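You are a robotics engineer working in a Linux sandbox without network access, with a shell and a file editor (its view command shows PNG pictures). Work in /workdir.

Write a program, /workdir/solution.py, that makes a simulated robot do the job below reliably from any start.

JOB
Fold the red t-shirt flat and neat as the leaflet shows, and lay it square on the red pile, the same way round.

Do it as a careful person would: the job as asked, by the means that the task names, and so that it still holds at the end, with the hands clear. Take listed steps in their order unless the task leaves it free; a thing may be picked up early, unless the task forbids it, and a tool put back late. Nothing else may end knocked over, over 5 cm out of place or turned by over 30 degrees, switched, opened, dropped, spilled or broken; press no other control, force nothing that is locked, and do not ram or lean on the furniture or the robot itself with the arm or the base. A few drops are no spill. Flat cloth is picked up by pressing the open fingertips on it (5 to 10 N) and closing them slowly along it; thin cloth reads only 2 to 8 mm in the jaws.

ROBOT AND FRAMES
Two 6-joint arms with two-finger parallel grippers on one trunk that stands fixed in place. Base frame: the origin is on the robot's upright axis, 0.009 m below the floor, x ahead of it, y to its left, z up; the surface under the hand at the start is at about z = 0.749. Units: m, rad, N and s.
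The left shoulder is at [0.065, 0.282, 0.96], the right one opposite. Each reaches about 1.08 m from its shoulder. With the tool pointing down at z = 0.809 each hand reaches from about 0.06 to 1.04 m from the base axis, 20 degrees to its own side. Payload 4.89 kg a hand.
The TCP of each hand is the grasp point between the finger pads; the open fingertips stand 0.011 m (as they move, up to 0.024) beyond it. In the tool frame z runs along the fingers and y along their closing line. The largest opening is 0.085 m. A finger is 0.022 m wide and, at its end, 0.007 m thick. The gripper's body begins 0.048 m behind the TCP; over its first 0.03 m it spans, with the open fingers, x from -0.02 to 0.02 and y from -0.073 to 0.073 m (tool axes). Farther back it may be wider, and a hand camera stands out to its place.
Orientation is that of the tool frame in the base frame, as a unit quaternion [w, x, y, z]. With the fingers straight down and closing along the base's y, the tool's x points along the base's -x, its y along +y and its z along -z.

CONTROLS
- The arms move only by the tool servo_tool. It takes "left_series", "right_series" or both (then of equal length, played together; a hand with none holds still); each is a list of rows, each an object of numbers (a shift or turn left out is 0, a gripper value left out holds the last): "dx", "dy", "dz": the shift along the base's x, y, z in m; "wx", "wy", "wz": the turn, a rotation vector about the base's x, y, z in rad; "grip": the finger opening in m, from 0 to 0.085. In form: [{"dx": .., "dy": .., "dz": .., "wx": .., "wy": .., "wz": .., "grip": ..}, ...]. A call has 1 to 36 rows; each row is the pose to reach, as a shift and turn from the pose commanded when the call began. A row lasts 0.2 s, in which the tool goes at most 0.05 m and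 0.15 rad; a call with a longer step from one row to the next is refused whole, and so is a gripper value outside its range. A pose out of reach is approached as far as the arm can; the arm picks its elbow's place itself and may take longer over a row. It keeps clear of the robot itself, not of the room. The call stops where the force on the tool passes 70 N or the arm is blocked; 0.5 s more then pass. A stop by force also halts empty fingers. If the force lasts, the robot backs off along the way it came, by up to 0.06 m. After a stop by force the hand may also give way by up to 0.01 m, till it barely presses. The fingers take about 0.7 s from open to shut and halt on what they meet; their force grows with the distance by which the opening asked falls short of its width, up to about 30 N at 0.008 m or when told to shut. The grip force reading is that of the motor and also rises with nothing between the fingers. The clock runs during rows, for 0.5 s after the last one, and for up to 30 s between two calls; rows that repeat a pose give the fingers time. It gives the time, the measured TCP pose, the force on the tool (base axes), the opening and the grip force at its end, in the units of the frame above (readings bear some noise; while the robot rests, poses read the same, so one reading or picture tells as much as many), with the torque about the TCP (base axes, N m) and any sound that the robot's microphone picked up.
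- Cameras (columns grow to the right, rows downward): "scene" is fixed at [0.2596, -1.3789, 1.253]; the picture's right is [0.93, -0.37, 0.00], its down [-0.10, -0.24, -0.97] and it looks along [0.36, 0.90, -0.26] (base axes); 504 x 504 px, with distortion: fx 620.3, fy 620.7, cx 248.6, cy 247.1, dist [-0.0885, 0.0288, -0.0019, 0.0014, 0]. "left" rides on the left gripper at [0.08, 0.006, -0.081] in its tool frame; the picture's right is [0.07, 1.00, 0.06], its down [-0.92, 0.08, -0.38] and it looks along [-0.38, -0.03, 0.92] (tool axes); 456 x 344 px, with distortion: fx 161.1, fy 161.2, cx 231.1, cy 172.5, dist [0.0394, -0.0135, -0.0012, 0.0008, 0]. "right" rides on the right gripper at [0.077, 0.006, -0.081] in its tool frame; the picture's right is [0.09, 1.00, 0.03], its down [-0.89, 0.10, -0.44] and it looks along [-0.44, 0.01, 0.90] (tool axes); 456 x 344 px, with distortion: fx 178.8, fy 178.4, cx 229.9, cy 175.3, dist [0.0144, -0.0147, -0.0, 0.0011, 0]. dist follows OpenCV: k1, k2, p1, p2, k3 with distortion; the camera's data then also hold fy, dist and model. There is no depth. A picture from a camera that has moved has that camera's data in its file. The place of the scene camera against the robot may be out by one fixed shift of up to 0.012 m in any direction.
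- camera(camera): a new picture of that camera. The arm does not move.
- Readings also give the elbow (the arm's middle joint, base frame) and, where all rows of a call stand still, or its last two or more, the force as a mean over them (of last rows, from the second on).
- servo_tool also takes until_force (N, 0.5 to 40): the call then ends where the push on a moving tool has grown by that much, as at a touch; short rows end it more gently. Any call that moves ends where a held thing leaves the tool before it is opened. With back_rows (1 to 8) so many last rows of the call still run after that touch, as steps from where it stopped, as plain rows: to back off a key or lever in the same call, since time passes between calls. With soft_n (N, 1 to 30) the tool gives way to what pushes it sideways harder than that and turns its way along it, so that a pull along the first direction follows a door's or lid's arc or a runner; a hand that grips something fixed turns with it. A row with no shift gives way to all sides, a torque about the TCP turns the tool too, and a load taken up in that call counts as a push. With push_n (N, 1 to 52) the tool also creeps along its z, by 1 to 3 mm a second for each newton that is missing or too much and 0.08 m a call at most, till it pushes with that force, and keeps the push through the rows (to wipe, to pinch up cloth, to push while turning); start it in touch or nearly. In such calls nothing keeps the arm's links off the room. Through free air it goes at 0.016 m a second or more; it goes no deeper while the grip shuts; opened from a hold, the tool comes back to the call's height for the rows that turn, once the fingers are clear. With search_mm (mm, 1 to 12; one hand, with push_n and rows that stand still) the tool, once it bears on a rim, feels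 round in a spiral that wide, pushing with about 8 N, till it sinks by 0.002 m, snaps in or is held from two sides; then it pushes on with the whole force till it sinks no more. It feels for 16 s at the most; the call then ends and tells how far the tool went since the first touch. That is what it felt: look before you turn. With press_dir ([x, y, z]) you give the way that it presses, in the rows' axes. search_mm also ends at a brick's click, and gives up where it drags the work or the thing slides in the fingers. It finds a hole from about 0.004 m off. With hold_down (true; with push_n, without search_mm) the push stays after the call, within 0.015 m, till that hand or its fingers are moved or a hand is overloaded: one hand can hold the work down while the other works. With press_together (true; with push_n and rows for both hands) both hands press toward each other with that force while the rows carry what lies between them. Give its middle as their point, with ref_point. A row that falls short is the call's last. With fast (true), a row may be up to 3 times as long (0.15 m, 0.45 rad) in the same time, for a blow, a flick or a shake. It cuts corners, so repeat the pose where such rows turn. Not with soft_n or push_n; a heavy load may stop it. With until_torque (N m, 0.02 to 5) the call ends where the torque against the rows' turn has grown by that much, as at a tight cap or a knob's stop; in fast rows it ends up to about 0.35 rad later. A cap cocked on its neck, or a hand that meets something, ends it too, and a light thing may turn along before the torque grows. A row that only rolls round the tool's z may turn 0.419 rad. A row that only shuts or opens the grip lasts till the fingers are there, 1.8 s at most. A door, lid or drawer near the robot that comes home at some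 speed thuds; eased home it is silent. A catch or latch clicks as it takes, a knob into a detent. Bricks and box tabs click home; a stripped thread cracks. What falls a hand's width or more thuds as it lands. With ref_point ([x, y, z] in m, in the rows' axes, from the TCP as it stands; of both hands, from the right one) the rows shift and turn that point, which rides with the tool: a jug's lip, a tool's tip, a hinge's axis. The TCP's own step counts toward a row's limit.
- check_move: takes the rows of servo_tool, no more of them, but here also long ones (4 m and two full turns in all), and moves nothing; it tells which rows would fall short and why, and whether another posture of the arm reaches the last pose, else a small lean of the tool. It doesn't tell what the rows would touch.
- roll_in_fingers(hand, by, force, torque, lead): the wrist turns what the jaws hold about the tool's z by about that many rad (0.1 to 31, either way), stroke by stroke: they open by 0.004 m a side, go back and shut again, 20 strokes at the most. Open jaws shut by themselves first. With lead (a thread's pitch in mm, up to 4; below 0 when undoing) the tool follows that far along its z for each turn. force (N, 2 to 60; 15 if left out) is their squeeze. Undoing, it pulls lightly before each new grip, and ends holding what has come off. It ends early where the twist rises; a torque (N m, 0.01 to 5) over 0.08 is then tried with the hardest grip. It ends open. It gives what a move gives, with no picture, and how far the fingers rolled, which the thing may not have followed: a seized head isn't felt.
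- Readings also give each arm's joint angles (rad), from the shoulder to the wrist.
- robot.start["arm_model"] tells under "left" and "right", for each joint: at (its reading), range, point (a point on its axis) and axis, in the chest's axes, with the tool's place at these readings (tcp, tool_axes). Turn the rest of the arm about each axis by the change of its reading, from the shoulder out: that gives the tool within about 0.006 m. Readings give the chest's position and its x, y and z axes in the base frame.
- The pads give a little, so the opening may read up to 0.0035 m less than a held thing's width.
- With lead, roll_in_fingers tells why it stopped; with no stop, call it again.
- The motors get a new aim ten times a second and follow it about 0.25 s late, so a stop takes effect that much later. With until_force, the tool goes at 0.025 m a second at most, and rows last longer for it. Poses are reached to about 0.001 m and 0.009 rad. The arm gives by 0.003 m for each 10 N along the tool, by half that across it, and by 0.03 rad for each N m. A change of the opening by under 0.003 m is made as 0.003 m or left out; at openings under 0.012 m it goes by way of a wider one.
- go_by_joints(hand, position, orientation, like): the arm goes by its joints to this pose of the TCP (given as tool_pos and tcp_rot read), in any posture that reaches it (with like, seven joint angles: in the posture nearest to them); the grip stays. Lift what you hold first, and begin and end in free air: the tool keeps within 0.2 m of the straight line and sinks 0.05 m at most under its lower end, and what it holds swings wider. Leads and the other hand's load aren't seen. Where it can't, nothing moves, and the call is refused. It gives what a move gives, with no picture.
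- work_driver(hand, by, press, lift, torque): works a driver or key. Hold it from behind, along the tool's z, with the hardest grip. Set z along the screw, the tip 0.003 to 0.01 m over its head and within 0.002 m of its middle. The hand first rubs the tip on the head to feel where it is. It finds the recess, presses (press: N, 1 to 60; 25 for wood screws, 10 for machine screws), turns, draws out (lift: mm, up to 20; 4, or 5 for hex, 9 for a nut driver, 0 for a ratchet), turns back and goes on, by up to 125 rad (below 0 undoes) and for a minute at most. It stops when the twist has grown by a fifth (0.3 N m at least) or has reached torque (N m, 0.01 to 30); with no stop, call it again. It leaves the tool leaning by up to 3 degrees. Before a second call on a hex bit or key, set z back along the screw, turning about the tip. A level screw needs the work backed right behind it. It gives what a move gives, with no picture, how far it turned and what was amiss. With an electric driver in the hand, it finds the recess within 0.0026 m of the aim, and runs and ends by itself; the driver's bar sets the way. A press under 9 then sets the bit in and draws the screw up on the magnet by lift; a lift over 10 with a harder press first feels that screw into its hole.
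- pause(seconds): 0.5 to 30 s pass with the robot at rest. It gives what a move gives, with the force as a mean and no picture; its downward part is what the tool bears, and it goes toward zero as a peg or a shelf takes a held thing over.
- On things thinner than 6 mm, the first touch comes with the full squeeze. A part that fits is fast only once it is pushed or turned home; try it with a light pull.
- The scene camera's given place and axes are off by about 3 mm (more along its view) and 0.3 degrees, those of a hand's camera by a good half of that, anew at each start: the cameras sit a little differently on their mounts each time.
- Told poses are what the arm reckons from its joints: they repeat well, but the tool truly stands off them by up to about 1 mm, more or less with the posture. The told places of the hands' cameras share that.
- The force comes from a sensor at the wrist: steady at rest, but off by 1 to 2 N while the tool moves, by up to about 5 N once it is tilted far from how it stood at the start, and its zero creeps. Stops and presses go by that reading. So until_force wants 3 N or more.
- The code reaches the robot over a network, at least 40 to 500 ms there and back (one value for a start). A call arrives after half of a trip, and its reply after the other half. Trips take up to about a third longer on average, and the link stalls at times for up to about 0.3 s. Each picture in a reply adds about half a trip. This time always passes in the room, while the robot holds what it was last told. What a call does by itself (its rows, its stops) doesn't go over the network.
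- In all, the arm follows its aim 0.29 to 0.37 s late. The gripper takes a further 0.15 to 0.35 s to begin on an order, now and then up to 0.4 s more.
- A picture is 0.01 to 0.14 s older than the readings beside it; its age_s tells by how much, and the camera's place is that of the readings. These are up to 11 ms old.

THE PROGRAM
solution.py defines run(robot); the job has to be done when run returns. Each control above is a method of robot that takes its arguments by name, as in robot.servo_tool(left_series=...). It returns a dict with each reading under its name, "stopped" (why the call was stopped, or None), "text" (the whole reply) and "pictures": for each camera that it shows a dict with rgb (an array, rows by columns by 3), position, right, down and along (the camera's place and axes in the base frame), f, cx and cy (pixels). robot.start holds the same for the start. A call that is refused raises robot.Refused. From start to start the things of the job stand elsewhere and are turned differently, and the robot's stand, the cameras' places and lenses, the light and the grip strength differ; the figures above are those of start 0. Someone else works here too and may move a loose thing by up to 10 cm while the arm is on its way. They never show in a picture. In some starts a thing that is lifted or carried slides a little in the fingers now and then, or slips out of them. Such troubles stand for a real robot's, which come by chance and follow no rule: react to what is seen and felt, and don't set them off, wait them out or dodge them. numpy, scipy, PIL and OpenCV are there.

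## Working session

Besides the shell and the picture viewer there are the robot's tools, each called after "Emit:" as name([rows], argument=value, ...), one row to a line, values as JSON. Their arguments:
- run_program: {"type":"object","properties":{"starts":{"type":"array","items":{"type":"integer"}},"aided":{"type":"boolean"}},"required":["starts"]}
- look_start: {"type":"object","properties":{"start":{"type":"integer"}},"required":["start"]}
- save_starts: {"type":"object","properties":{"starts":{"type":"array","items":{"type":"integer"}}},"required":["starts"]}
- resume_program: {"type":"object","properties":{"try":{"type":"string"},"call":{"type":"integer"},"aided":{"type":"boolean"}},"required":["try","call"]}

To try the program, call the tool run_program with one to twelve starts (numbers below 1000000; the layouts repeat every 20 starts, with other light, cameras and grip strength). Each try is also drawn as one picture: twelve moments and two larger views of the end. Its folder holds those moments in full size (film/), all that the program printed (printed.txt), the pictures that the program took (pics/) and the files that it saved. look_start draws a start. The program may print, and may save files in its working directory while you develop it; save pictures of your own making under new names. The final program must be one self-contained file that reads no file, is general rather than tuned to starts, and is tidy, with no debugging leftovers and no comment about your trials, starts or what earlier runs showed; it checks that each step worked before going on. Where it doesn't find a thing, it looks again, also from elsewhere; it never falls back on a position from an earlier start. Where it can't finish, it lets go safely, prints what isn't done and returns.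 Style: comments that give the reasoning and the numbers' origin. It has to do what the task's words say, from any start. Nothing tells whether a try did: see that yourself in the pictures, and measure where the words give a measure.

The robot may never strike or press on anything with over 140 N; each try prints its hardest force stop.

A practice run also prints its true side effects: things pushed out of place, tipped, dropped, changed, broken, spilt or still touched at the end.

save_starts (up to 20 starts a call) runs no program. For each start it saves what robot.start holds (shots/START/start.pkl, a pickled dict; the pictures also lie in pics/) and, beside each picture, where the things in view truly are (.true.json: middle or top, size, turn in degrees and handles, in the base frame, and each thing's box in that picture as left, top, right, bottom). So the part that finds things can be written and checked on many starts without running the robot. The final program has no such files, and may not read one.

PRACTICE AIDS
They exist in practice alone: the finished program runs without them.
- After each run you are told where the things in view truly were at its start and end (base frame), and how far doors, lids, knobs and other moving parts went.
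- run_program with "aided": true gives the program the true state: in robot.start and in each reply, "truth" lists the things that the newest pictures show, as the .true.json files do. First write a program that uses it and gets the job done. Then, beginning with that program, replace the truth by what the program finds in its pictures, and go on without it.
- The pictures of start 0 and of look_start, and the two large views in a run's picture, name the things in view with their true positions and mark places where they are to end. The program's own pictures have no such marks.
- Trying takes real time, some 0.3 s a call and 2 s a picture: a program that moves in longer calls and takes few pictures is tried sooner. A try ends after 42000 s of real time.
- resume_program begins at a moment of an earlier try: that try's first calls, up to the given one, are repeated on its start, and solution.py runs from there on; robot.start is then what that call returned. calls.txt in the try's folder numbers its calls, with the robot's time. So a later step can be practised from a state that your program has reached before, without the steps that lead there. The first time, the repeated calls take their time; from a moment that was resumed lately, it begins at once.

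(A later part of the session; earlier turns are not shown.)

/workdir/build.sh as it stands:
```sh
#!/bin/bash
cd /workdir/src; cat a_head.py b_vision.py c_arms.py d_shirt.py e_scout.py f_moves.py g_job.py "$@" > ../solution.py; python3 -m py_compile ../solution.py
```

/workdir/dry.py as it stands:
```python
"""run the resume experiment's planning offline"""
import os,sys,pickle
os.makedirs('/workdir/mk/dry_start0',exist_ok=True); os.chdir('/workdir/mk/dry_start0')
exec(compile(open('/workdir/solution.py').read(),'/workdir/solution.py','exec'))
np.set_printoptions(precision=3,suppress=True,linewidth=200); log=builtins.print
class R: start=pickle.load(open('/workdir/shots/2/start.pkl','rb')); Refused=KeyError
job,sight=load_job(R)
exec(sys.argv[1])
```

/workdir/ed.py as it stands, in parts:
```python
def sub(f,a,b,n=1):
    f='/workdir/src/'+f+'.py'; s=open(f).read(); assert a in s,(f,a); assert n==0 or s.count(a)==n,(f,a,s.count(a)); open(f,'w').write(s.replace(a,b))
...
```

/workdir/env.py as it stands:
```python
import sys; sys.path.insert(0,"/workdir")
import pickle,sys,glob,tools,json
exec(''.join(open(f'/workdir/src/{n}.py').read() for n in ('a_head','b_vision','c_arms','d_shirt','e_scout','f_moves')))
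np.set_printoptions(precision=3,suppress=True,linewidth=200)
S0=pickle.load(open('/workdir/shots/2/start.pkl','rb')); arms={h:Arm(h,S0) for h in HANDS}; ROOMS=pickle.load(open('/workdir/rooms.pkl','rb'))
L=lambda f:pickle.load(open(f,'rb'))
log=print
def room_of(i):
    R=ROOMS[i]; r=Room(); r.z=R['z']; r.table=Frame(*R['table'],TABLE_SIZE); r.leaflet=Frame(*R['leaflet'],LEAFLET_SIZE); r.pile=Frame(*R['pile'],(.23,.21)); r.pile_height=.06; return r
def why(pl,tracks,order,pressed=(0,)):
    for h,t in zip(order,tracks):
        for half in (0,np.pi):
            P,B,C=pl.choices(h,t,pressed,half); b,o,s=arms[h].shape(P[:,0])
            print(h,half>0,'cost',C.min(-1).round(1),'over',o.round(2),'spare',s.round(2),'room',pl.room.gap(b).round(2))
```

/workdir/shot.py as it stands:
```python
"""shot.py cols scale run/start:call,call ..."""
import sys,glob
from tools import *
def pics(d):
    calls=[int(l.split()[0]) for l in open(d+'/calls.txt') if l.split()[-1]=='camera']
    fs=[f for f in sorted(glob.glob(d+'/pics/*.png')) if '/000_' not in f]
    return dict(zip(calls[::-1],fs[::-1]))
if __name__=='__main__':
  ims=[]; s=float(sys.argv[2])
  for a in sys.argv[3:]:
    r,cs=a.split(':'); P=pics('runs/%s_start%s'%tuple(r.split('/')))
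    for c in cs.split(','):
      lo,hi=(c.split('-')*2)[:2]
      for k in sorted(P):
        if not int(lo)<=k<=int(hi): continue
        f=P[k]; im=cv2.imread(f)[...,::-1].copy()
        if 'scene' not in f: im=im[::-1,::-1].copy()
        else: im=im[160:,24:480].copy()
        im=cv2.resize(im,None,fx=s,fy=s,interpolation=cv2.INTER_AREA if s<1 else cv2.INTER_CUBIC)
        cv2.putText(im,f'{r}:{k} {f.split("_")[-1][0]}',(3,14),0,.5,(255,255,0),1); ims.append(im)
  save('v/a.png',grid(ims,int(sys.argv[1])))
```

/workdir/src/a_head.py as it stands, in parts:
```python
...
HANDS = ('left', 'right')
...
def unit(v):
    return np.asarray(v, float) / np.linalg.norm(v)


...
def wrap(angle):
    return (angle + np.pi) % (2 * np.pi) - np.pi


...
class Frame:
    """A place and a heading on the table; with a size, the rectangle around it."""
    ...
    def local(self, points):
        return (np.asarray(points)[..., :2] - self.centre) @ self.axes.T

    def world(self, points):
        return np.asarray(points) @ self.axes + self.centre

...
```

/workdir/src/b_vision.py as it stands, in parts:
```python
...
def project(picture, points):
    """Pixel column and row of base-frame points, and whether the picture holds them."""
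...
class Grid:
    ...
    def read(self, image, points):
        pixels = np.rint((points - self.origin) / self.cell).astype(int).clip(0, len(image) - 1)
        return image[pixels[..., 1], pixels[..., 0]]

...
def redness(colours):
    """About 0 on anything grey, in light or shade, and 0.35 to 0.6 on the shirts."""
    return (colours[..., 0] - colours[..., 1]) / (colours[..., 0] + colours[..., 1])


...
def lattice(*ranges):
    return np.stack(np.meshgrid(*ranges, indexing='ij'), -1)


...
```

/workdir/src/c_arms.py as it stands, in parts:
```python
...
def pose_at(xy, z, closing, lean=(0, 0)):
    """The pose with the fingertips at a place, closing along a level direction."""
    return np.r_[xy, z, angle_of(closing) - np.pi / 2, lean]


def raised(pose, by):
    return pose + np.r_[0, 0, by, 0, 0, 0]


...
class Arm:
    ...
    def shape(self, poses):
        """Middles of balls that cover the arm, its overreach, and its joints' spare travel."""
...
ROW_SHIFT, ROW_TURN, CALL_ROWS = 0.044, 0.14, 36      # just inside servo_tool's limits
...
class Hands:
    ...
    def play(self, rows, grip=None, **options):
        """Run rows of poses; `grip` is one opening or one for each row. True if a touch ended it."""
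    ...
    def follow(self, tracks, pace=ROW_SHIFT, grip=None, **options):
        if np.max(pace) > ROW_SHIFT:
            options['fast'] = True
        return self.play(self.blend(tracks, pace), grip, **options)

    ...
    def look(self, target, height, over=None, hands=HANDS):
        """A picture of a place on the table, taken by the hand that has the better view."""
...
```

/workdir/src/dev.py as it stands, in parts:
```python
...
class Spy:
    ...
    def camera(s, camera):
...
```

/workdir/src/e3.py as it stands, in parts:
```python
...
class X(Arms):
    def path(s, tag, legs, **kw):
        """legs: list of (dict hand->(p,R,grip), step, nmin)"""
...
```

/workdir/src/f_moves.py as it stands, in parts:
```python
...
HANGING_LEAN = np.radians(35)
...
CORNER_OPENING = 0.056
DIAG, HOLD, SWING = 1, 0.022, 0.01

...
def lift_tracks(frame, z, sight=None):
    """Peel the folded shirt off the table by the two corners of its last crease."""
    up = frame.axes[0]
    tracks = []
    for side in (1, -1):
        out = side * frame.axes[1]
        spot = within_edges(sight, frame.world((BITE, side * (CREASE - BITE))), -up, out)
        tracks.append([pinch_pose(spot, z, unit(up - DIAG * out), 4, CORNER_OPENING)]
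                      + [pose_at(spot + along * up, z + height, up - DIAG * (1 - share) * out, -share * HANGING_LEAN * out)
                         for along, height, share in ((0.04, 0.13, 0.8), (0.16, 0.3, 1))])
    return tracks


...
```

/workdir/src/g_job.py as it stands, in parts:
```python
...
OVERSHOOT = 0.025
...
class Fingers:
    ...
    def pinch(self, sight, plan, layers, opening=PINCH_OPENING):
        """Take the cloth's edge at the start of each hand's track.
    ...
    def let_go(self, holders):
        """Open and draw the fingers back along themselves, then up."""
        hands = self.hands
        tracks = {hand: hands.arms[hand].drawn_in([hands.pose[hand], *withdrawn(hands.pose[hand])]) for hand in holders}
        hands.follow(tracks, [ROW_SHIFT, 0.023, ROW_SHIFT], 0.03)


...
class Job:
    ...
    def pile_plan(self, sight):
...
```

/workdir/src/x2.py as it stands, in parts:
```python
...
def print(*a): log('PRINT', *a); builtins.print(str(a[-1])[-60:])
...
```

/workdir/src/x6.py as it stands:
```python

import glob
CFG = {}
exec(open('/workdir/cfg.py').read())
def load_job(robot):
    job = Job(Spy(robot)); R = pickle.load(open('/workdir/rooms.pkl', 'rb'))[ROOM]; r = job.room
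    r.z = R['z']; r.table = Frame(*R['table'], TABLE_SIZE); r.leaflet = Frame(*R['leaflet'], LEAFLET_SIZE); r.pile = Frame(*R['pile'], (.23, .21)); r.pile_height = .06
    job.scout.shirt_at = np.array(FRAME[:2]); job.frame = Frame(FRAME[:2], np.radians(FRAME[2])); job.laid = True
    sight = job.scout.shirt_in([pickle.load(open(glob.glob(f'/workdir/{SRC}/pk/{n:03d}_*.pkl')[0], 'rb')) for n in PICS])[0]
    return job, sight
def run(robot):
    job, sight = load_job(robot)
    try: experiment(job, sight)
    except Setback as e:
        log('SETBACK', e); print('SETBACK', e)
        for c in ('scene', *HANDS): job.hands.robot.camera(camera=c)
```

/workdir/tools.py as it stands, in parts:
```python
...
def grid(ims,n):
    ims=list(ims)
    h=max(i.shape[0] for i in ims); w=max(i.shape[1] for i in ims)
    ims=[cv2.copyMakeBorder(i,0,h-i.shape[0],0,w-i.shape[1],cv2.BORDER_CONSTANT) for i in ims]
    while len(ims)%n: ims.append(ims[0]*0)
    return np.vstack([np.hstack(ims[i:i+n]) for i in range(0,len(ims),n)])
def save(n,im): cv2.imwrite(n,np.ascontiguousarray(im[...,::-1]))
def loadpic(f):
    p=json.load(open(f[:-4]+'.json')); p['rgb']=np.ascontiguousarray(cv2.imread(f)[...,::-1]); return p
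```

```bash
cd /workdir; tail -n +24 runs/016_start122/log.txt | cut -c1-190; cat runs/016_start122/calls.txt | tail -25 | tr '\n' ';'; ls runs/016_start122/pics | grep png | tr '\n' ' '; python3 shot.py 3 1 016/122:0-300
```

```text
#3 [30 t=301.3 +1.4] press l:[0.541 0.244 0.761] F[-0.5 0.2 4.7] w0.0567 g0.6 r:[0.548 0.044 0.761] F[-1.3 -0.4 3.7] w0.0561 g0.7 
#4 [76 t=304.2 +2.9] pinch l:[0.523 0.225 0.767] F[1.2 1.4 8.0] w0.0069 g17.1 r:[0.529 0.063 0.766] F[0.9 -1.2 6.9] w0.0063 g19.1 
#5   truth [[0.333, 0.173, 0.755], [0.331, 0.091, 0.741], [0.411, 0.165, 0.753], [0.426, 0.112, 0.75]] [0.32, 0.138, 0.737] 0.778 0.26
#7 [160 t=308.5 +4.3] experiment l:[0.358 0.231 1.052] F[1.5 0.2 0.6] w0.0051 g30.9 r:[0.364 0.047 1.053] F[-0.8 -2.1 0.3] w0.0051 g31.2 
#8   truth [[0.35, 0.195, 0.817], [0.362, 0.061, 0.822], [0.351, 0.154, 0.876], [0.361, 0.113, 0.885]] [0.398, 0.145, 0.798] 1.053 0.09
#9   truth [[0.343, 0.195, 0.817], [0.356, 0.061, 0.822], [0.347, 0.153, 0.876], [0.357, 0.113, 0.885]] [0.389, 0.144, 0.797] 1.053 0.09
#10   truth [[0.34, 0.194, 0.817], [0.351, 0.06, 0.822], [0.345, 0.153, 0.877], [0.355, 0.112, 0.885]] [0.384, 0.144, 0.797] 1.053 0.09
#11 [254 t=315.1 +6.6] experiment l:[0.644 -0.476 1.039] F[1.4 -0.2 1.6] w0.0048 g30.9 r:[0.628 -0.664 1.05] F[-1.2 -0.6 0.7] w0.0051 g30.8 
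#12   truth [[0.621, -0.527, 0.819], [0.612, -0.65, 0.819], [0.641, -0.568, 0.869], [0.639, -0.585, 0.89]] [0.67, -0.556, 0.8] 1.057 0.1
#13   truth [[0.648, -0.53, 0.816], [0.634, -0.654, 0.819], [0.661, -0.573, 0.869], [0.657, -0.59, 0.89]] [0.698, -0.562, 0.803] 1.057 0.1
#14   truth [[0.633, -0.529, 0.817], [0.623, -0.652, 0.819], [0.651, -0.57, 0.868], [0.648, -0.588, 0.89]] [0.683, -0.559, 0.801] 1.057 0.1
#15 [339 t=320.9 +5.8] experiment l:[0.407 -0.439 0.834] F[2.3 -0.3 2.1] w0.0045 g30.8 r:[0.372 -0.626 0.828] F[-0.4 -2.2 -0.1] w0.0048 g30.2 
#16   truth [[0.608, -0.512, 0.814], [0.579, -0.667, 0.802], [0.551, -0.553, 0.804], [0.527, -0.575, 0.807]] [0.625, -0.56, 0.799] 0.838 0.3
#19 [379 t=324.1 +3.2] let_go l:[0.395 -0.41 0.945] F[1.7 0.8 1.2] w0.0303 g0.0 r:[0.345 -0.654 0.931] F[-0.6 -1.0 0.0] w0.03 g0.0 
#21   truth [[0.609, -0.512, 0.813], [0.579, -0.667, 0.801], [0.552, -0.553, 0.804], [0.527, -0.575, 0.807]] [0.625, -0.56, 0.798] 0.841 0.3
121 286.4 s camera;122 290.6 s servo_tool;123 290.8 s camera;124 298.1 s servo_tool;125 299.9 s servo_tool;126 301.3 s servo_tool;127 304.2 s servo_tool;128 304.4 s camera;129 304.6 s camera;130 308.5 s servo_tool;131 308.7 s camera;132 309.0 s camera;133 309.2 s camera;134 315.1 s servo_tool;135 315.3 s camera;136 315.6 s camera;137 315.9 s camera;138 320.9 s servo_tool;139 321.1 s camera;140 321.4 s camera;141 321.6 s camera;142 324.1 s servo_tool;143 331.2 s servo_tool;144 331.4 s camera;145 331.7 s camera;152_right.png 157_left.png 158_right.png 161_scene.png 162_left.png 163_right.png 165_scene.png 166_left.png 167_right.png 169_scene.png 170_left.png 171_right.png 174_right.png 175_scene.png 
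```

View /workdir/v/a.png

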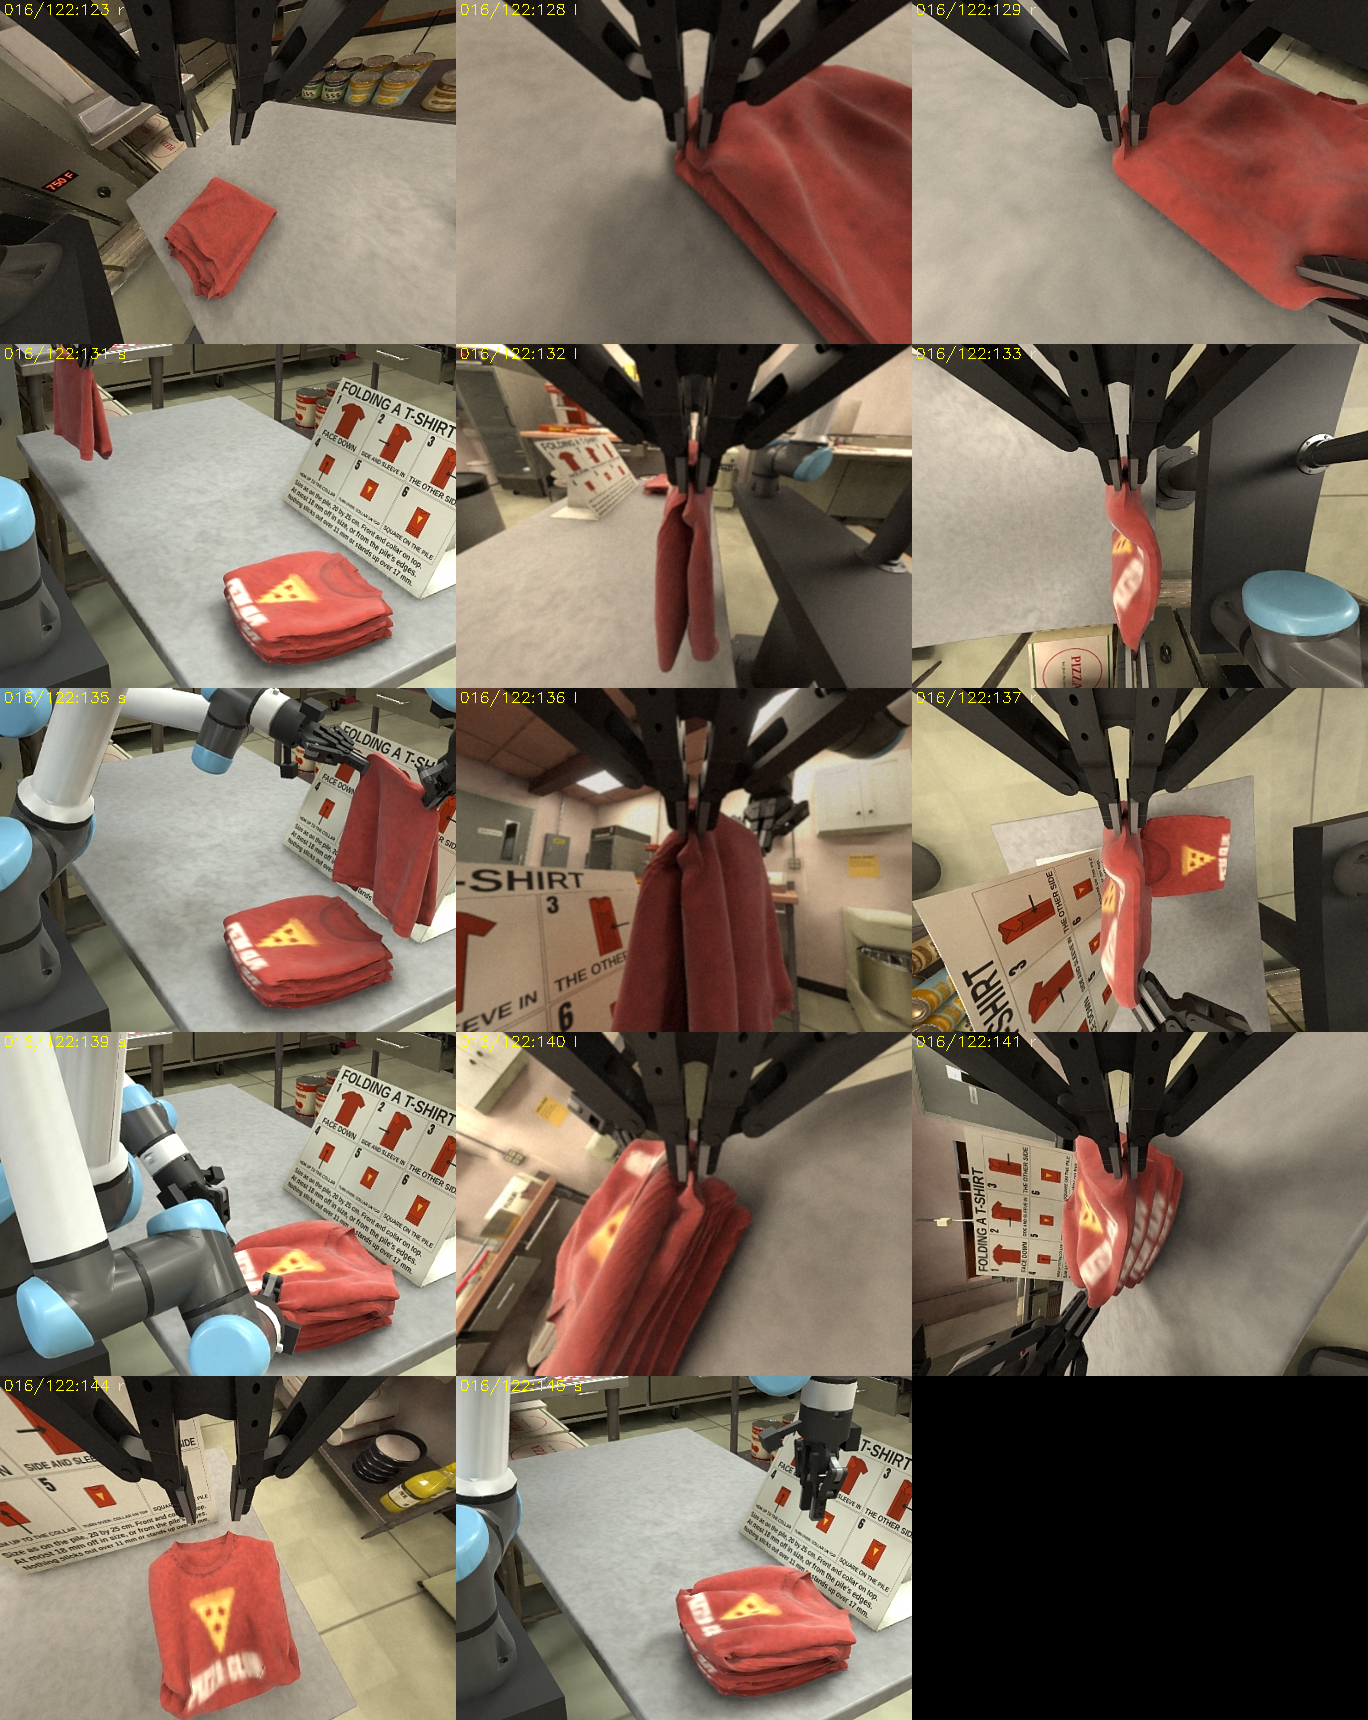

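```bash
cd /workdir && ls runs/016_start122/film runs/016_start122/pics | tr '\n' ' '; python3 -c "
import pickle
t=pickle.load(open('truths.pkl','rb')); k=list(t)[2]; print(k); print(str(t[k])[:1500])
import cv2
a=cv2.imread('runs/016_start122/film.png'); print(a.shape)
"
```

```text
runs/016_start122/film: 00_0s.png 01_20s.png 02_41s.png 03_65s.png 04_83s.png 05_122s.png 06_163s.png 07_200s.png 08_242s.png 09_291s.png 10_315s.png 11_332s.png  runs/016_start122/pics: 152_right.json 152_right.png 157_left.json 157_left.png 158_right.json 158_right.png 161_scene.json 161_scene.png 162_left.json 162_left.png 163_right.json 163_right.png 165_scene.json 165_scene.png 166_left.json 166_left.png 167_right.json 167_right.png 169_scene.json 169_scene.png 170_left.json 170_left.png 171_right.json 171_right.png 174_right.json 174_right.png 175_scene.json 175_scene.png 2
{'red t-shirt': [{'name': 'red t-shirt', 'centre': [0.557, 0.053, 0.762], 'corners': [[0.451, 0.134, 0.747], [0.562, -0.053, 0.744], [0.674, 0.033, 0.738], [0.543, 0.152, 0.741]], 'top_z': 0.82, 'own_corners': [[0.477, 0.062, 0.733], [0.55, 0.023, 0.736], [0.557, -0.034, 0.733], [0.489, 0.133, 0.733]], 'lies_open': 0.18, 'neck': [0.658, 0.042, 0.741], 'box': [131, 243, 233, 295]}, {'name': 'red t-shirt', 'centre': [0.557, 0.053, 0.762], 'corners': [[0.451, 0.134, 0.747], [0.562, -0.053, 0.744], [0.674, 0.033, 0.738], [0.543, 0.152, 0.741]], 'top_z': 0.82, 'own_corners': [[0.477, 0.062, 0.733], [0.55, 0.023, 0.736], [0.557, -0.034, 0.733], [0.489, 0.133, 0.733]], 'lies_open': 0.18, 'neck': [0.658, 0.042, 0.741], 'box': [297, 64, 410, 168]}, {'name': 'red t-shirt', 'centre': [0.557, 0.053, 0.762], 'corners': [[0.451, 0.134, 0.747], [0.562, -0.053, 0.744], [0.674, 0.033, 0.738], [0.543, 0.152, 0.741]], 'top_z': 0.82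, 'own_corners': [[0.477, 0.062, 0.733], [0.55, 0.023, 0.736], [0.557, -0.034, 0.733], [0.489, 0.133, 0.733]], 'lies_open': 0.18, 'neck': [0.658, 0.042, 0.741], 'box': [81, 86, 186, 187]}], 'shirt leaflet': [{'name': 'shirt leaflet', 'centre': [0.795, -0.409, 0.864], 'size': [0.42, 0.193, 0.265], 'yaw': -91.0, 'tilt': 0, 'foot_top_z': [0.732, 0.997], 'box': [297, 174, 527, 402]}, {'name': 'shirt leaflet', 'centre': [0.795, -0.409, 0.864], 'size': [0.42, 0.193, 0.265], 'yaw': -91.0, 'tilt': 0, 'foot_top_z': [0.732, 0.997], 'box': [46, 182, 248, 323]}, {'name': 'shirt l
(1000, 1280, 3)
```

View /workdir/runs/016_start122/film.png

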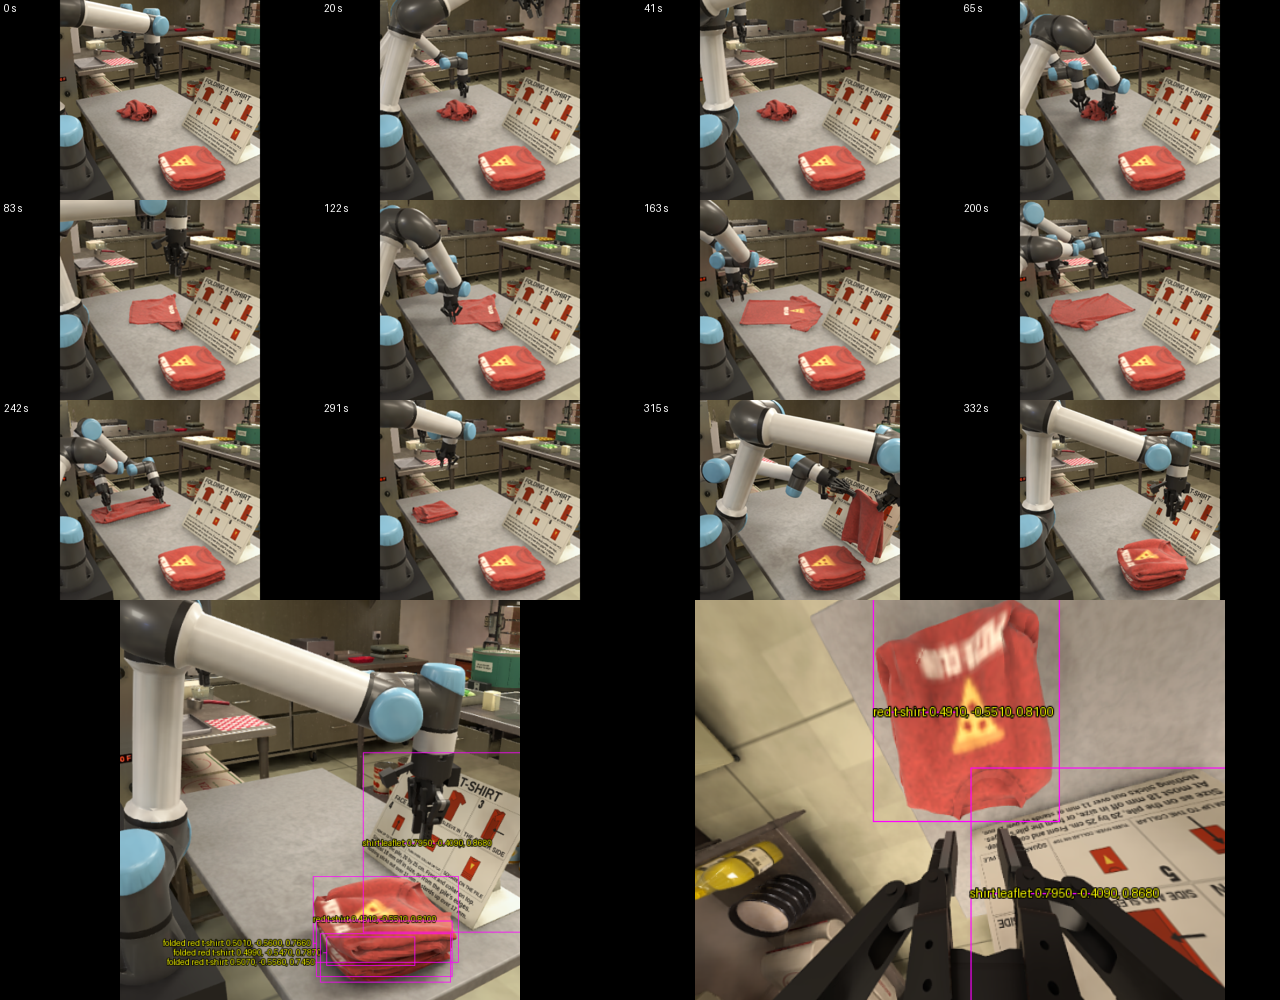

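```bash
cd /workdir && cat > endview.py <<'EOF'
"""endview.py run/start pilex piley yawdeg : top views of last hand pictures in the pile's frame + scene crop"""
exec(open('/workdir/env.py').read())
def top(p,pile,z,res=.0007,half=.165):
    s=np.arange(half,-half,-res); xy=pile.world(lattice(s,s)); u,v=tools.project(p,np.dstack([xy,np.full(xy.shape[:2],z)]))
    im=cv2.remap(p['rgb'],u.astype('f4'),v.astype('f4'),cv2.INTER_CUBIC)
    for g,c in((0,(0,255,0)),(.018,(0,200,255)),(-.018,(0,200,255))):
        a=((half-np.array([.1075+g,.122+g]))/res).astype(int); b=((half+np.array([.1075+g,.122+g]))/res).astype(int); cv2.rectangle(im,tuple(map(int,a)),tuple(map(int,b)),c,1)
    return im
def crop(p,X,w=170,s=2.77):
    u,v=tools.project(p,np.array(X)); return cv2.warpAffine(p['rgb'],np.array([[s,0,(w/2-u)*s],[0,s,(w/2-v)*s]]),(int(w*s),int(w*s)),flags=cv2.INTER_CUBIC)
if __name__=='__main__':
    d='runs/%s_start%s'%tuple(sys.argv[1].split('/')); x,y,zt,yaw=map(float,sys.argv[2:6]); pile=Frame((x,y),np.radians(yaw+90))
    fs=sorted(glob.glob(d+'/pics/*.png'))[-int(sys.argv[6]):]; ims=[]
    for f in fs:
        p=tools.loadpic(f)
        steep=abs(unit(np.array([x,y,zt])-p['position'])[2])>.85
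        if steep: ims.append(top(p,pile,zt+.02))
        else:
            w=int(.36*p['f']/np.linalg.norm(np.array([x,y,zt])-p['position'])); ims.append(crop(p,(x,y,zt),w,471/w))
            if np.array(p['down'])[2]>0: ims[-1]=ims[-1][::-1,::-1].copy()
    tools.save('v/a.png',tools.grid(ims,min(3,len(ims))))
EOF
python3 endview.py 016/122 0.499 -0.547 0.7975 -99 2
```

```text
(no output)
```

View /workdir/v/a.png

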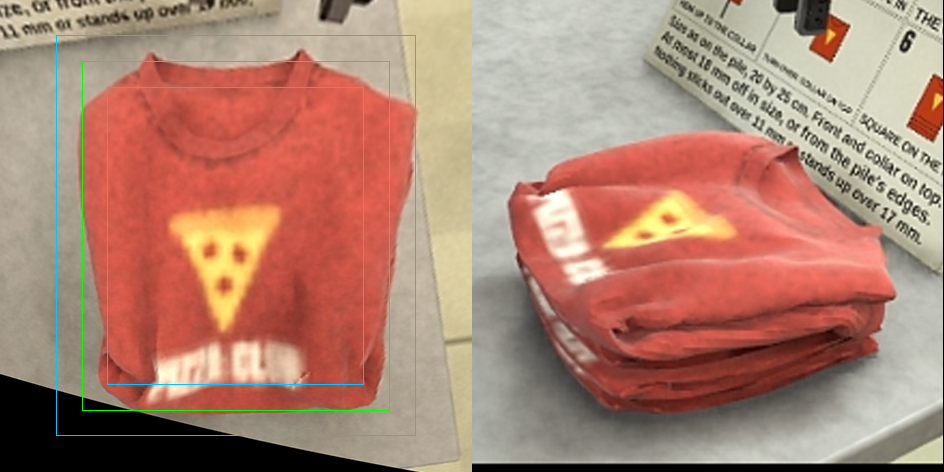

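```bash
cd /workdir && cat >> src/dev.py <<'EOF'
def mvs(job, centre, z, name, hand='right'):
    h = job.hands; pics = []
    for d in ((0, 0), (0.1, 0.02), (0.02, 0.11), (-0.11, 0.03), (-0.02, -0.11)):
        pics.append(h.look(centre - [0.03, 0], z - job.room.z + 0.26, centre + d, [hand]))
    pickle.dump((pics, centre, z, h.robot.all), open(name + '.mvs', 'wb'))
EOF
cat > cfg.py <<'EOF'
ROOM=122; SRC='runs/013_start122'; PICS=(119,121,123); FRAME=(0.55,0.143,181.6)
WIDEN=0.011
def pat(job, spot, closing, force, opening=0.03):
    hands=job.hands; z=job.room.z+job.room.pile_height
    pose=pose_at(job.room.pile.world(spot), z+0.06, closing @ job.room.pile.axes)
    pose[3]=wrap(pose[3]*2)/2
    hands.follow({'right':[raised(pose,0.02),raised(pose,-0.04)]},[0.044,0.02],grip=opening)
    hands.play({'right':np.array([hands.pose['right']]*6)},push_n=force,press_dir=[0,0,-1])
    hands.follow({'right':[raised(pose,0.02)]}); hands.robot.camera(camera='scene')
def experiment(job, sight):
    hands=job.hands; cam=lambda *c:[hands.robot.camera(camera=x) for x in c]; room=job.room
    mvs(job, sight.centre, room.z, 'table', 'left')
    mvs(job, room.pile.centre, room.z+.06, 'pile')
    plan = job.pile_plan(sight)
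    job.scout.still_there=lambda *a:True
    job.fingers.pinch(sight, plan, 4, CORNER_OPENING)
    hands.follow({hand: track[1:] for hand, track in plan.items()}, [ROW_SHIFT] * 6 + [0.035]*3+[0.02])
    cam('scene',*HANDS)
    job.fingers.let_go(plan)
    mvs(job, room.pile.centre, room.z+.06, 'end')
    cam('scene')
    for spot in ((-0.1,0.08),(-0.1,0.0),(-0.1,-0.08)): pat(job, spot, np.array([0,1]), 20)
    mvs(job, room.pile.centre, room.z+.06, 'pat')
    cam('scene')
EOF
python3 - <<'EOF'
import sys; sys.path.insert(0,'/workdir')
from ed import *
sub('/workdir/src/f_moves.py',"pose_at(spot + along * up, z + height, up - DIAG","pose_at(spot + along * up + share * WIDEN * out, z + height, up - DIAG")
sub('/workdir/src/f_moves.py',"DIAG, HOLD, SWING = 1, 0.022, 0.01","DIAG, HOLD, SWING, WIDEN = 1, 0.022, 0.01, 0.011")
EOF
cat ed.py; ./build.sh dev.py x6.py; python3 dry.py "p=job.pile_plan(sight)"
```

```text
def sub(f,a,b,n=1):
    f='/workdir/src/'+f+'.py'; s=open(f).read(); assert a in s,(f,a); assert n==0 or s.count(a)==n,(f,a,s.count(a)); open(f,'w').write(s.replace(a,b))
def between(f,a,b,new):
    f='/workdir/src/'+f+'.py'; s=open(f).read(); i=s.index(a); j=s.index(b,i+1) if b else len(s); open(f,'w').write(s[:i]+new+s[j:])
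overshoot 0.025 1.7124434859357858 0.1570031846810759Traceback (most recent call last):
  File "<stdin>", line 3, in <module>
  File "/workdir/ed.py", line 2, in sub
    f='/workdir/src/'+f+'.py'; s=open(f).read(); assert a in s,(f,a); assert n==0 or s.count(a)==n,(f,a,s.count(a)); open(f,'w').write(s.replace(a,b))
                                 ~~~~^^^
FileNotFoundError: [Errno 2] No such file or directory: '/workdir/src//workdir/src/f_moves.py.py'
```

```bash
cd /workdir && python3 - <<'EOF'
from ed import *
sub('f_moves',"pose_at(spot + along * up, z + height, up - DIAG","pose_at(spot + along * up + share * WIDEN * out, z + height, up - DIAG")
sub('f_moves',"DIAG, HOLD, SWING = 1, 0.022, 0.01","DIAG, HOLD, SWING, WIDEN = 1, 0.022, 0.01, 0.011")
EOF
./build.sh dev.py x6.py; python3 dry.py "p=job.pile_plan(sight)"
```

```text
overshoot 0.025 1.1682795387059826 0.17900279327429514
```

Emit:
resume_program(try="runs/013_start122", call=123, aided=true)

```text
start 122: the program ran to its end; ended at 396 s after 64 calls; force stops 0; side effects: none; picture: runs/017_start122/film.png
truly, at the start (base frame, m): red t-shirt middle [0.557, 0.053, 0.765], its own corners (two of the hem, then the upper outer ends) [[0.477, 0.062, 0.736], [0.55, 0.023, 0.739], [0.557, -0.034, 0.736], [0.489, 0.133, 0.736]], the middle of its top edge [0.658, 0.042, 0.744], 18% lying open; shirt leaflet middle [0.795, -0.409, 0.868], turned -91.0 degrees
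truly, at the end (base frame, m): red t-shirt middle [0.491, -0.549, 0.809], its own corners (two of the hem, then the upper outer ends) [[0.612, -0.5, 0.808], [0.581, -0.656, 0.803], [0.556, -0.555, 0.809], [0.531, -0.57, 0.808]], the middle of its top edge [0.623, -0.557, 0.799], 30% lying open; folded red t-shirt middle [0.5, -0.547, 0.787], turned -99.0 degrees; folded red t-shirt middle [0.501, -0.56, 0.766], turned -98.0 degrees; folded red t-shirt middle [0.507, -0.556, 0.745], turned -100.0 degrees; shirt leaflet middle [0.795, -0.409, 0.868], turned -91.0 degrees
```

```bash
cd /workdir; cut -c1-190 runs/017_start122/log.txt; cat > mvs.py <<'EOF'
"""mvs.py file:x,y,angle ..."""
exec(open('/workdir/env.py').read())
def heights(pics,fr,z0,res=.001,half=.16,zs=np.arange(-.012,.06,.0015)):
    s=np.arange(half,-half,-res); xy=fr.world(lattice(s,s)); vol=[]; cols=[]; reds=[]
    for dz in zs:
        ims=[];ms=[];cs=[]
        for p in pics:
            u,v,sh=project(p,np.dstack([xy,np.full(xy.shape[:2],z0+dz)])); u=u.astype('f4'); v=v.astype('f4')
            c=cv2.remap(p['rgb'].astype('f4'),u,v,cv2.INTER_CUBIC); sh&=cv2.remap(p['hidden'],u,v,cv2.INTER_NEAREST)==0
            g=np.log(np.maximum(c,0).sum(-1)+20); g=cv2.GaussianBlur(g,(0,0),1.0)-cv2.GaussianBlur(g,(0,0),3.5); g/=np.sqrt(cv2.GaussianBlur(g*g,(0,0),4)+1e-5)
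            ims.append(g*sh); ms.append(sh); cs.append(c*sh[...,None])
        ims=np.array(ims); n=np.sum(ms,0); vol.append(cv2.GaussianBlur(((ims.sum(0)**2-(ims**2).sum(0))/np.maximum(n*(n-1),1)).astype('f4'),(0,0),4.5))
        cols.append(np.sum(cs,0)/np.maximum(n,1)[...,None]); reds.append(ndimage.binary_fill_holes(np.all([(redness(c+1)>.22)|~m for c,m in zip(cs,ms)],0)))
    vol=np.array(vol); k=vol.argmax(0); k=cv2.medianBlur(k.astype('u1'),7)
    col=np.take_along_axis(np.array(cols),k[None,...,None].astype(int),0)[0]; ok=np.take_along_axis(np.array(reds),k[None].astype(int),0)[0]&(vol.max(0)>.2)
    return zs[k],col,ok
def render(f,fr):
    pics,c,z,truth=L(f); H,col,ok=heights(pics,fr,z)
    hm=cv2.applyColorMap(np.clip(H/.05*255,0,255).astype('u1'),cv2.COLORMAP_JET)[...,::-1]*ok[...,None]; out=[]
    for im in (np.clip(col,0,255).astype('u1'),hm.astype('u1')):
        im=np.ascontiguousarray(im); cv2.rectangle(im,(160-107,160-122),(160+107,160+122),(255,255,255),1); out.append(im)
    inner=ok.copy(); inner[:50]=inner[275:]=False; inner[:,:62]=inner[:,258:]=False
    t=[t for t in truth if t['name']=='red t-shirt']
    print(f,'height pct 5/50/90/99',(np.percentile(H[inner],[5,50,90,99])*1000).round(),*([round((t[0]['top_z']-z)*1000),(fr.local(np.array(t[0]['corners']))*1000).round().astype(int).tolist()] if t else []))
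    cv2.putText(out[0],f.split('/',1)[1].replace('_start','/'),(3,14),0,.5,(255,255,0),1)
    return np.vstack(out)
if __name__=='__main__':
    ims=[]
    for a in sys.argv[1:]:
        if ':' in a: f,q=a.split(':'); q=eval(q); fr=Frame(q[:2],np.radians(q[2]))
        else: f=a
        ims.append(render(f,fr))
    tools.save('v/a.png',tools.grid(ims,min(len(ims),6)))
EOF
R=runs/017_start122; python3 mvs.py $R/table.mvs:.432,.14,181.6 $R/pile.mvs:.4995,-.547,-9 $R/end.mvs $R/pat.mvs
```

```text
#2   truth [[0.33, 0.173, 0.757], [0.328, 0.091, 0.742], [0.409, 0.165, 0.753], [0.424, 0.11, 0.75]] [0.317, 0.137, 0.737] 0.777 0.28
overshoot 0.025 1.1610045113860634 0.17900279327429514
#22 [40 t=328.2 +1.8] press l:[0.54 0.244 0.762] F[-0.6 0.0 3.1] w0.0564 g0.4 r:[0.548 0.043 0.763] F[0.3 -0.3 2.2] w0.0561 g0.0 
#23 [58 t=329.6 +1.4] press l:[0.541 0.244 0.761] F[-0.2 0.3 4.5] w0.0567 g1.5 r:[0.548 0.043 0.76] F[0.1 -0.1 4.4] w0.0561 g1.0 
#24 [107 t=332.4 +2.8] pinch l:[0.523 0.224 0.767] F[1.4 2.0 7.6] w0.0072 g17.0 r:[0.528 0.063 0.766] F[1.5 -1.5 7.0] w0.0063 g18.7 
#25 [219 t=340.5 +8.1] experiment l:[0.622 -0.462 1.015] F[2.0 -1.4 2.0] w0.006 g13.3 r:[0.6 -0.671 1.026] F[-0.1 0.5 0.8] w0.0051 g30.8 
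#26 [277 t=344.3 +3.8] experiment l:[0.408 -0.427 0.832] F[2.3 -1.7 2.1] w0.0048 g30.6 r:[0.372 -0.634 0.83] F[0.7 0.4 0.8] w0.0048 g30.5 
#27   truth [[0.611, -0.499, 0.808], [0.58, -0.656, 0.803], [0.556, -0.555, 0.809], [0.53, -0.57, 0.808]] [0.623, -0.557, 0.799] 0.835 0.3
#30 [320 t=347.6 +3.3] let_go l:[0.398 -0.393 0.94] F[2.2 -0.3 1.8] w0.0297 g0.0 r:[0.349 -0.662 0.938] F[-0.4 -1.8 0.0] w0.03 g0.1 
#32   truth [[0.611, -0.499, 0.807], [0.581, -0.656, 0.802], [0.556, -0.555, 0.808], [0.53, -0.57, 0.808]] [0.623, -0.557, 0.798] 0.837 0.3
#42 [343 t=367.7 +3.4] pat r:[0.413 -0.454 0.84] F[0.1 0.9 1.1] w0.03 g0.0 
#43 [373 t=369.7 +2.0] pat r:[0.413 -0.455 0.828] F[-2.5 0.0 15.3] w0.0309 g2.1 
#44 [393 t=370.9 +1.2] pat r:[0.412 -0.452 0.894] F[0.5 0.3 0.3] w0.03 g0.1 
#45   truth [[0.612, -0.5, 0.808], [0.581, -0.656, 0.802], [0.556, -0.555, 0.808], [0.53, -0.57, 0.808]] [0.623, -0.557, 0.798] 0.835 0.3
#46 [402 t=373.2 +2.3] pat r:[0.4 -0.533 0.84] F[-0.2 0.4 0.8] w0.0297 g0.0 
#47 [438 t=375.3 +2.1] pat r:[0.4 -0.533 0.824] F[-2.9 2.0 16.6] w0.0303 g1.5 
#48 [452 t=376.5 +1.2] pat r:[0.399 -0.532 0.894] F[-0.3 0.4 0.7] w0.03 g0.1 
#49   truth [[0.612, -0.5, 0.808], [0.581, -0.656, 0.802], [0.556, -0.555, 0.809], [0.53, -0.57, 0.808]] [0.623, -0.557, 0.798] 0.834 0.3
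#50 [460 t=378.8 +2.3] pat r:[0.387 -0.611 0.84] F[-0.5 0.3 0.8] w0.03 g0.1 
#51 [486 t=380.9 +2.1] pat r:[0.387 -0.612 0.827] F[-3.0 1.9 15.9] w0.0303 g2.4 
#52 [501 t=382.1 +1.2] pat r:[0.386 -0.611 0.894] F[0.3 0.4 0.9] w0.03 g0.1 
#53   truth [[0.612, -0.5, 0.808], [0.581, -0.656, 0.803], [0.556, -0.555, 0.809], [0.531, -0.57, 0.808]] [0.623, -0.557, 0.799] 0.834 0.3
runs/017_start122/table.mvs height pct 5/50/90/99 [ 9. 25. 34. 48.] 41 [[92, -110], [94, 98], [-117, 103], [-112, -106]]
runs/017_start122/pile.mvs height pct 5/50/90/99 [-12.  -5.  -0.   3.] -19 [[-285, 759], [-248, 554], [-40, 588], [-84, 793]]
runs/017_start122/end.mvs height pct 5/50/90/99 [10. 25. 36. 39.] 41 [[-115, -102], [97, -118], [92, 117], [-109, 96]]
runs/017_start122/pat.mvs height pct 5/50/90/99 [10. 25. 33. 37.] 38 [[-113, -107], [97, -118], [92, 117], [-112, 96]]
```

View /workdir/v/a.png

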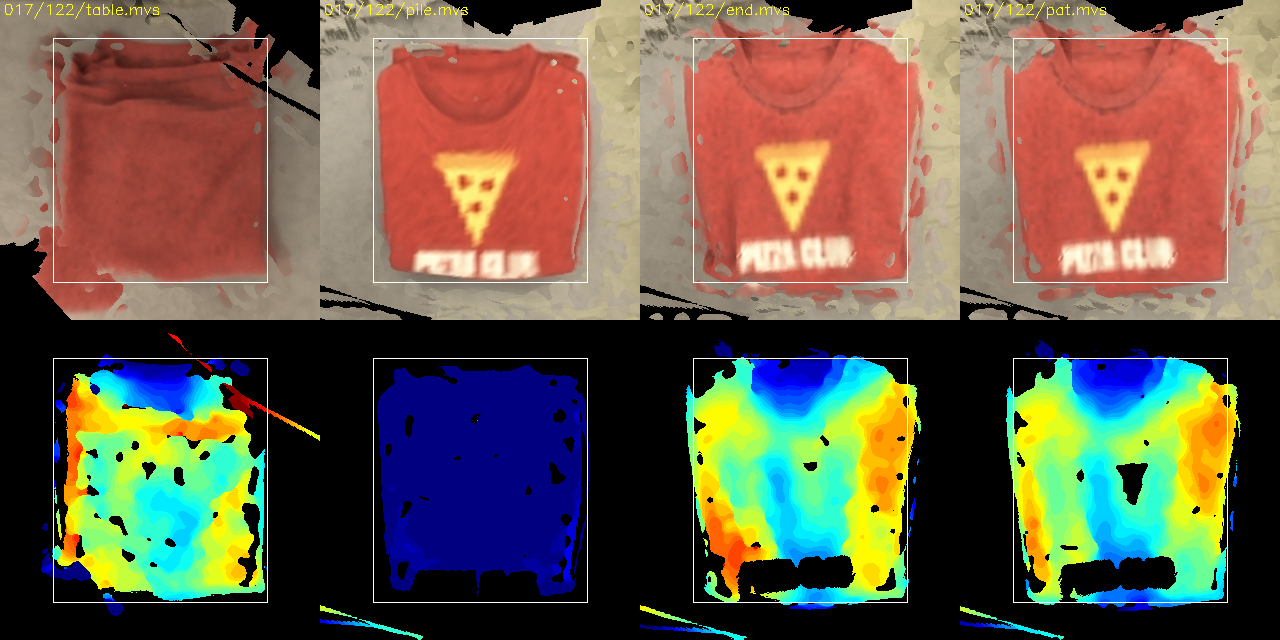

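```bash
cd /workdir && cat > cfg.py <<'EOF'
ROOM=122; SRC='runs/013_start122'; PICS=(119,121,123); FRAME=(0.55,0.143,181.6)
WIDEN=0.016; HANGING_LEAN=np.radians(65); OVERSHOOT=0.015
def experiment(job, sight):
    hands=job.hands; cam=lambda *c:[hands.robot.camera(camera=x) for x in c]; room=job.room
    plan = job.pile_plan(sight)
    job.scout.still_there=lambda *a:True
    job.fingers.pinch(sight, plan, 4, CORNER_OPENING)
    hands.follow({hand: track[1:7] for hand, track in plan.items()})
    cam('scene',*HANDS)
    hands.follow({hand: track[7:] for hand, track in plan.items()}, [0.035]*3+[0.02])
    cam('scene',*HANDS)
    job.fingers.let_go(plan)
    mvs(job, room.pile.centre, room.z+.06, 'end')
    cam('scene')
EOF
python3 dry.py "p=job.pile_plan(sight)"
```

```text
overshoot 0.015 1.5510480120465657 0.18900264548413082
```

Emit:
resume_program(try="runs/013_start122", call=123, aided=true)

```text
start 122: the program ran to its end; ended at 340 s after 24 calls; force stops 0; side effects: none; picture: runs/018_start122/film.png
truly, at the start (base frame, m): red t-shirt middle [0.557, 0.053, 0.765], its own corners (two of the hem, then the upper outer ends) [[0.477, 0.062, 0.736], [0.55, 0.023, 0.739], [0.557, -0.034, 0.736], [0.489, 0.133, 0.736]], the middle of its top edge [0.658, 0.042, 0.744], 18% lying open; shirt leaflet middle [0.795, -0.409, 0.868], turned -91.0 degrees
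truly, at the end (base frame, m): red t-shirt middle [0.492, -0.551, 0.81], its own corners (two of the hem, then the upper outer ends) [[0.602, -0.499, 0.81], [0.577, -0.641, 0.81], [0.553, -0.555, 0.802], [0.551, -0.564, 0.811]], the middle of its top edge [0.622, -0.566, 0.797], 30% lying open; folded red t-shirt middle [0.499, -0.547, 0.787], turned -99.0 degrees; folded red t-shirt middle [0.501, -0.56, 0.766], turned -98.0 degrees; folded red t-shirt middle [0.507, -0.556, 0.745], turned -100.0 degrees; shirt leaflet middle [0.795, -0.409, 0.868], turned -91.0 degrees
```

```bash
cd /workdir && sed -i 's/^WIDEN=.*/DIAG=0; WIDEN=0.003; HANGING_LEAN=np.radians(30); OVERSHOOT=0.015/' cfg.py; python3 dry.py "p=job.pile_plan(sight); [print(h,'\n',t) for h,t in p.items()]"
```

```text
overshoot 0.015 2.33559539317464 0.16300306745579982
right 
 [[ 0.553  0.066  0.741  1.599 -0.11  -0.003]
 [ 0.485  0.062  0.866  1.599 -0.012  0.419]
 [ 0.365  0.058  1.036  1.599 -0.015  0.523]
 [ 0.399 -0.115  1.037  1.55   0.011  0.523]
 [ 0.433 -0.288  1.038  1.502  0.036  0.522]
 [ 0.467 -0.46   1.039  1.454  0.061  0.52 ]
 [ 0.502 -0.632  1.041  1.406  0.086  0.516]
 [ 0.62  -0.652  1.031  1.406  0.086  0.516]
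 [ 0.503 -0.633  0.921  1.406  0.344  0.314]
 [ 0.411 -0.617  0.836  1.406  0.253  0.354]
 [ 0.386 -0.613  0.816  1.406  0.128  0.437]]
left 
 [[ 0.548  0.223  0.741 -1.543 -0.11  -0.003]
 [ 0.48   0.223  0.866 -1.543  0.012 -0.419]
 [ 0.36   0.221  1.036 -1.543  0.015 -0.523]
 [ 0.402  0.048  1.037 -1.423 -0.033 -0.632]
 [ 0.444 -0.125  1.038 -1.302  0.328 -0.758]
 [ 0.486 -0.298  1.039 -1.182  0.466 -0.9  ]
 [ 0.528 -0.471  1.041 -1.062  0.59  -1.058]
 [ 0.647 -0.491  1.031 -1.062  0.421 -1.181]
 [ 0.53  -0.472  0.921 -1.466  0.344 -0.992]
 [ 0.438 -0.456  0.836 -2.458  0.277 -0.871]
 [ 0.413 -0.452  0.816 -2.632  0.259 -0.838]]
```

Emit:
resume_program(try="runs/013_start122", call=123, aided=true)

```text
start 122: the program ran to its end; ended at 335 s after 24 calls; force stops 0; side effects: none; picture: runs/019_start122/film.png
truly, at the start (base frame, m): red t-shirt middle [0.557, 0.053, 0.765], its own corners (two of the hem, then the upper outer ends) [[0.477, 0.062, 0.736], [0.55, 0.023, 0.739], [0.557, -0.034, 0.736], [0.489, 0.133, 0.736]], the middle of its top edge [0.658, 0.042, 0.744], 18% lying open; shirt leaflet middle [0.795, -0.409, 0.868], turned -91.0 degrees
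truly, at the end (base frame, m): red t-shirt middle [0.491, -0.553, 0.811], its own corners (two of the hem, then the upper outer ends) [[0.613, -0.516, 0.799], [0.564, -0.645, 0.805], [0.536, -0.538, 0.803], [0.534, -0.581, 0.807]], the middle of its top edge [0.622, -0.58, 0.795], 30% lying open; folded red t-shirt middle [0.499, -0.547, 0.787], turned -99.0 degrees; folded red t-shirt middle [0.501, -0.56, 0.766], turned -98.0 degrees; folded red t-shirt middle [0.507, -0.556, 0.745], turned -100.0 degrees; shirt leaflet middle [0.795, -0.409, 0.868], turned -91.0 degrees
```

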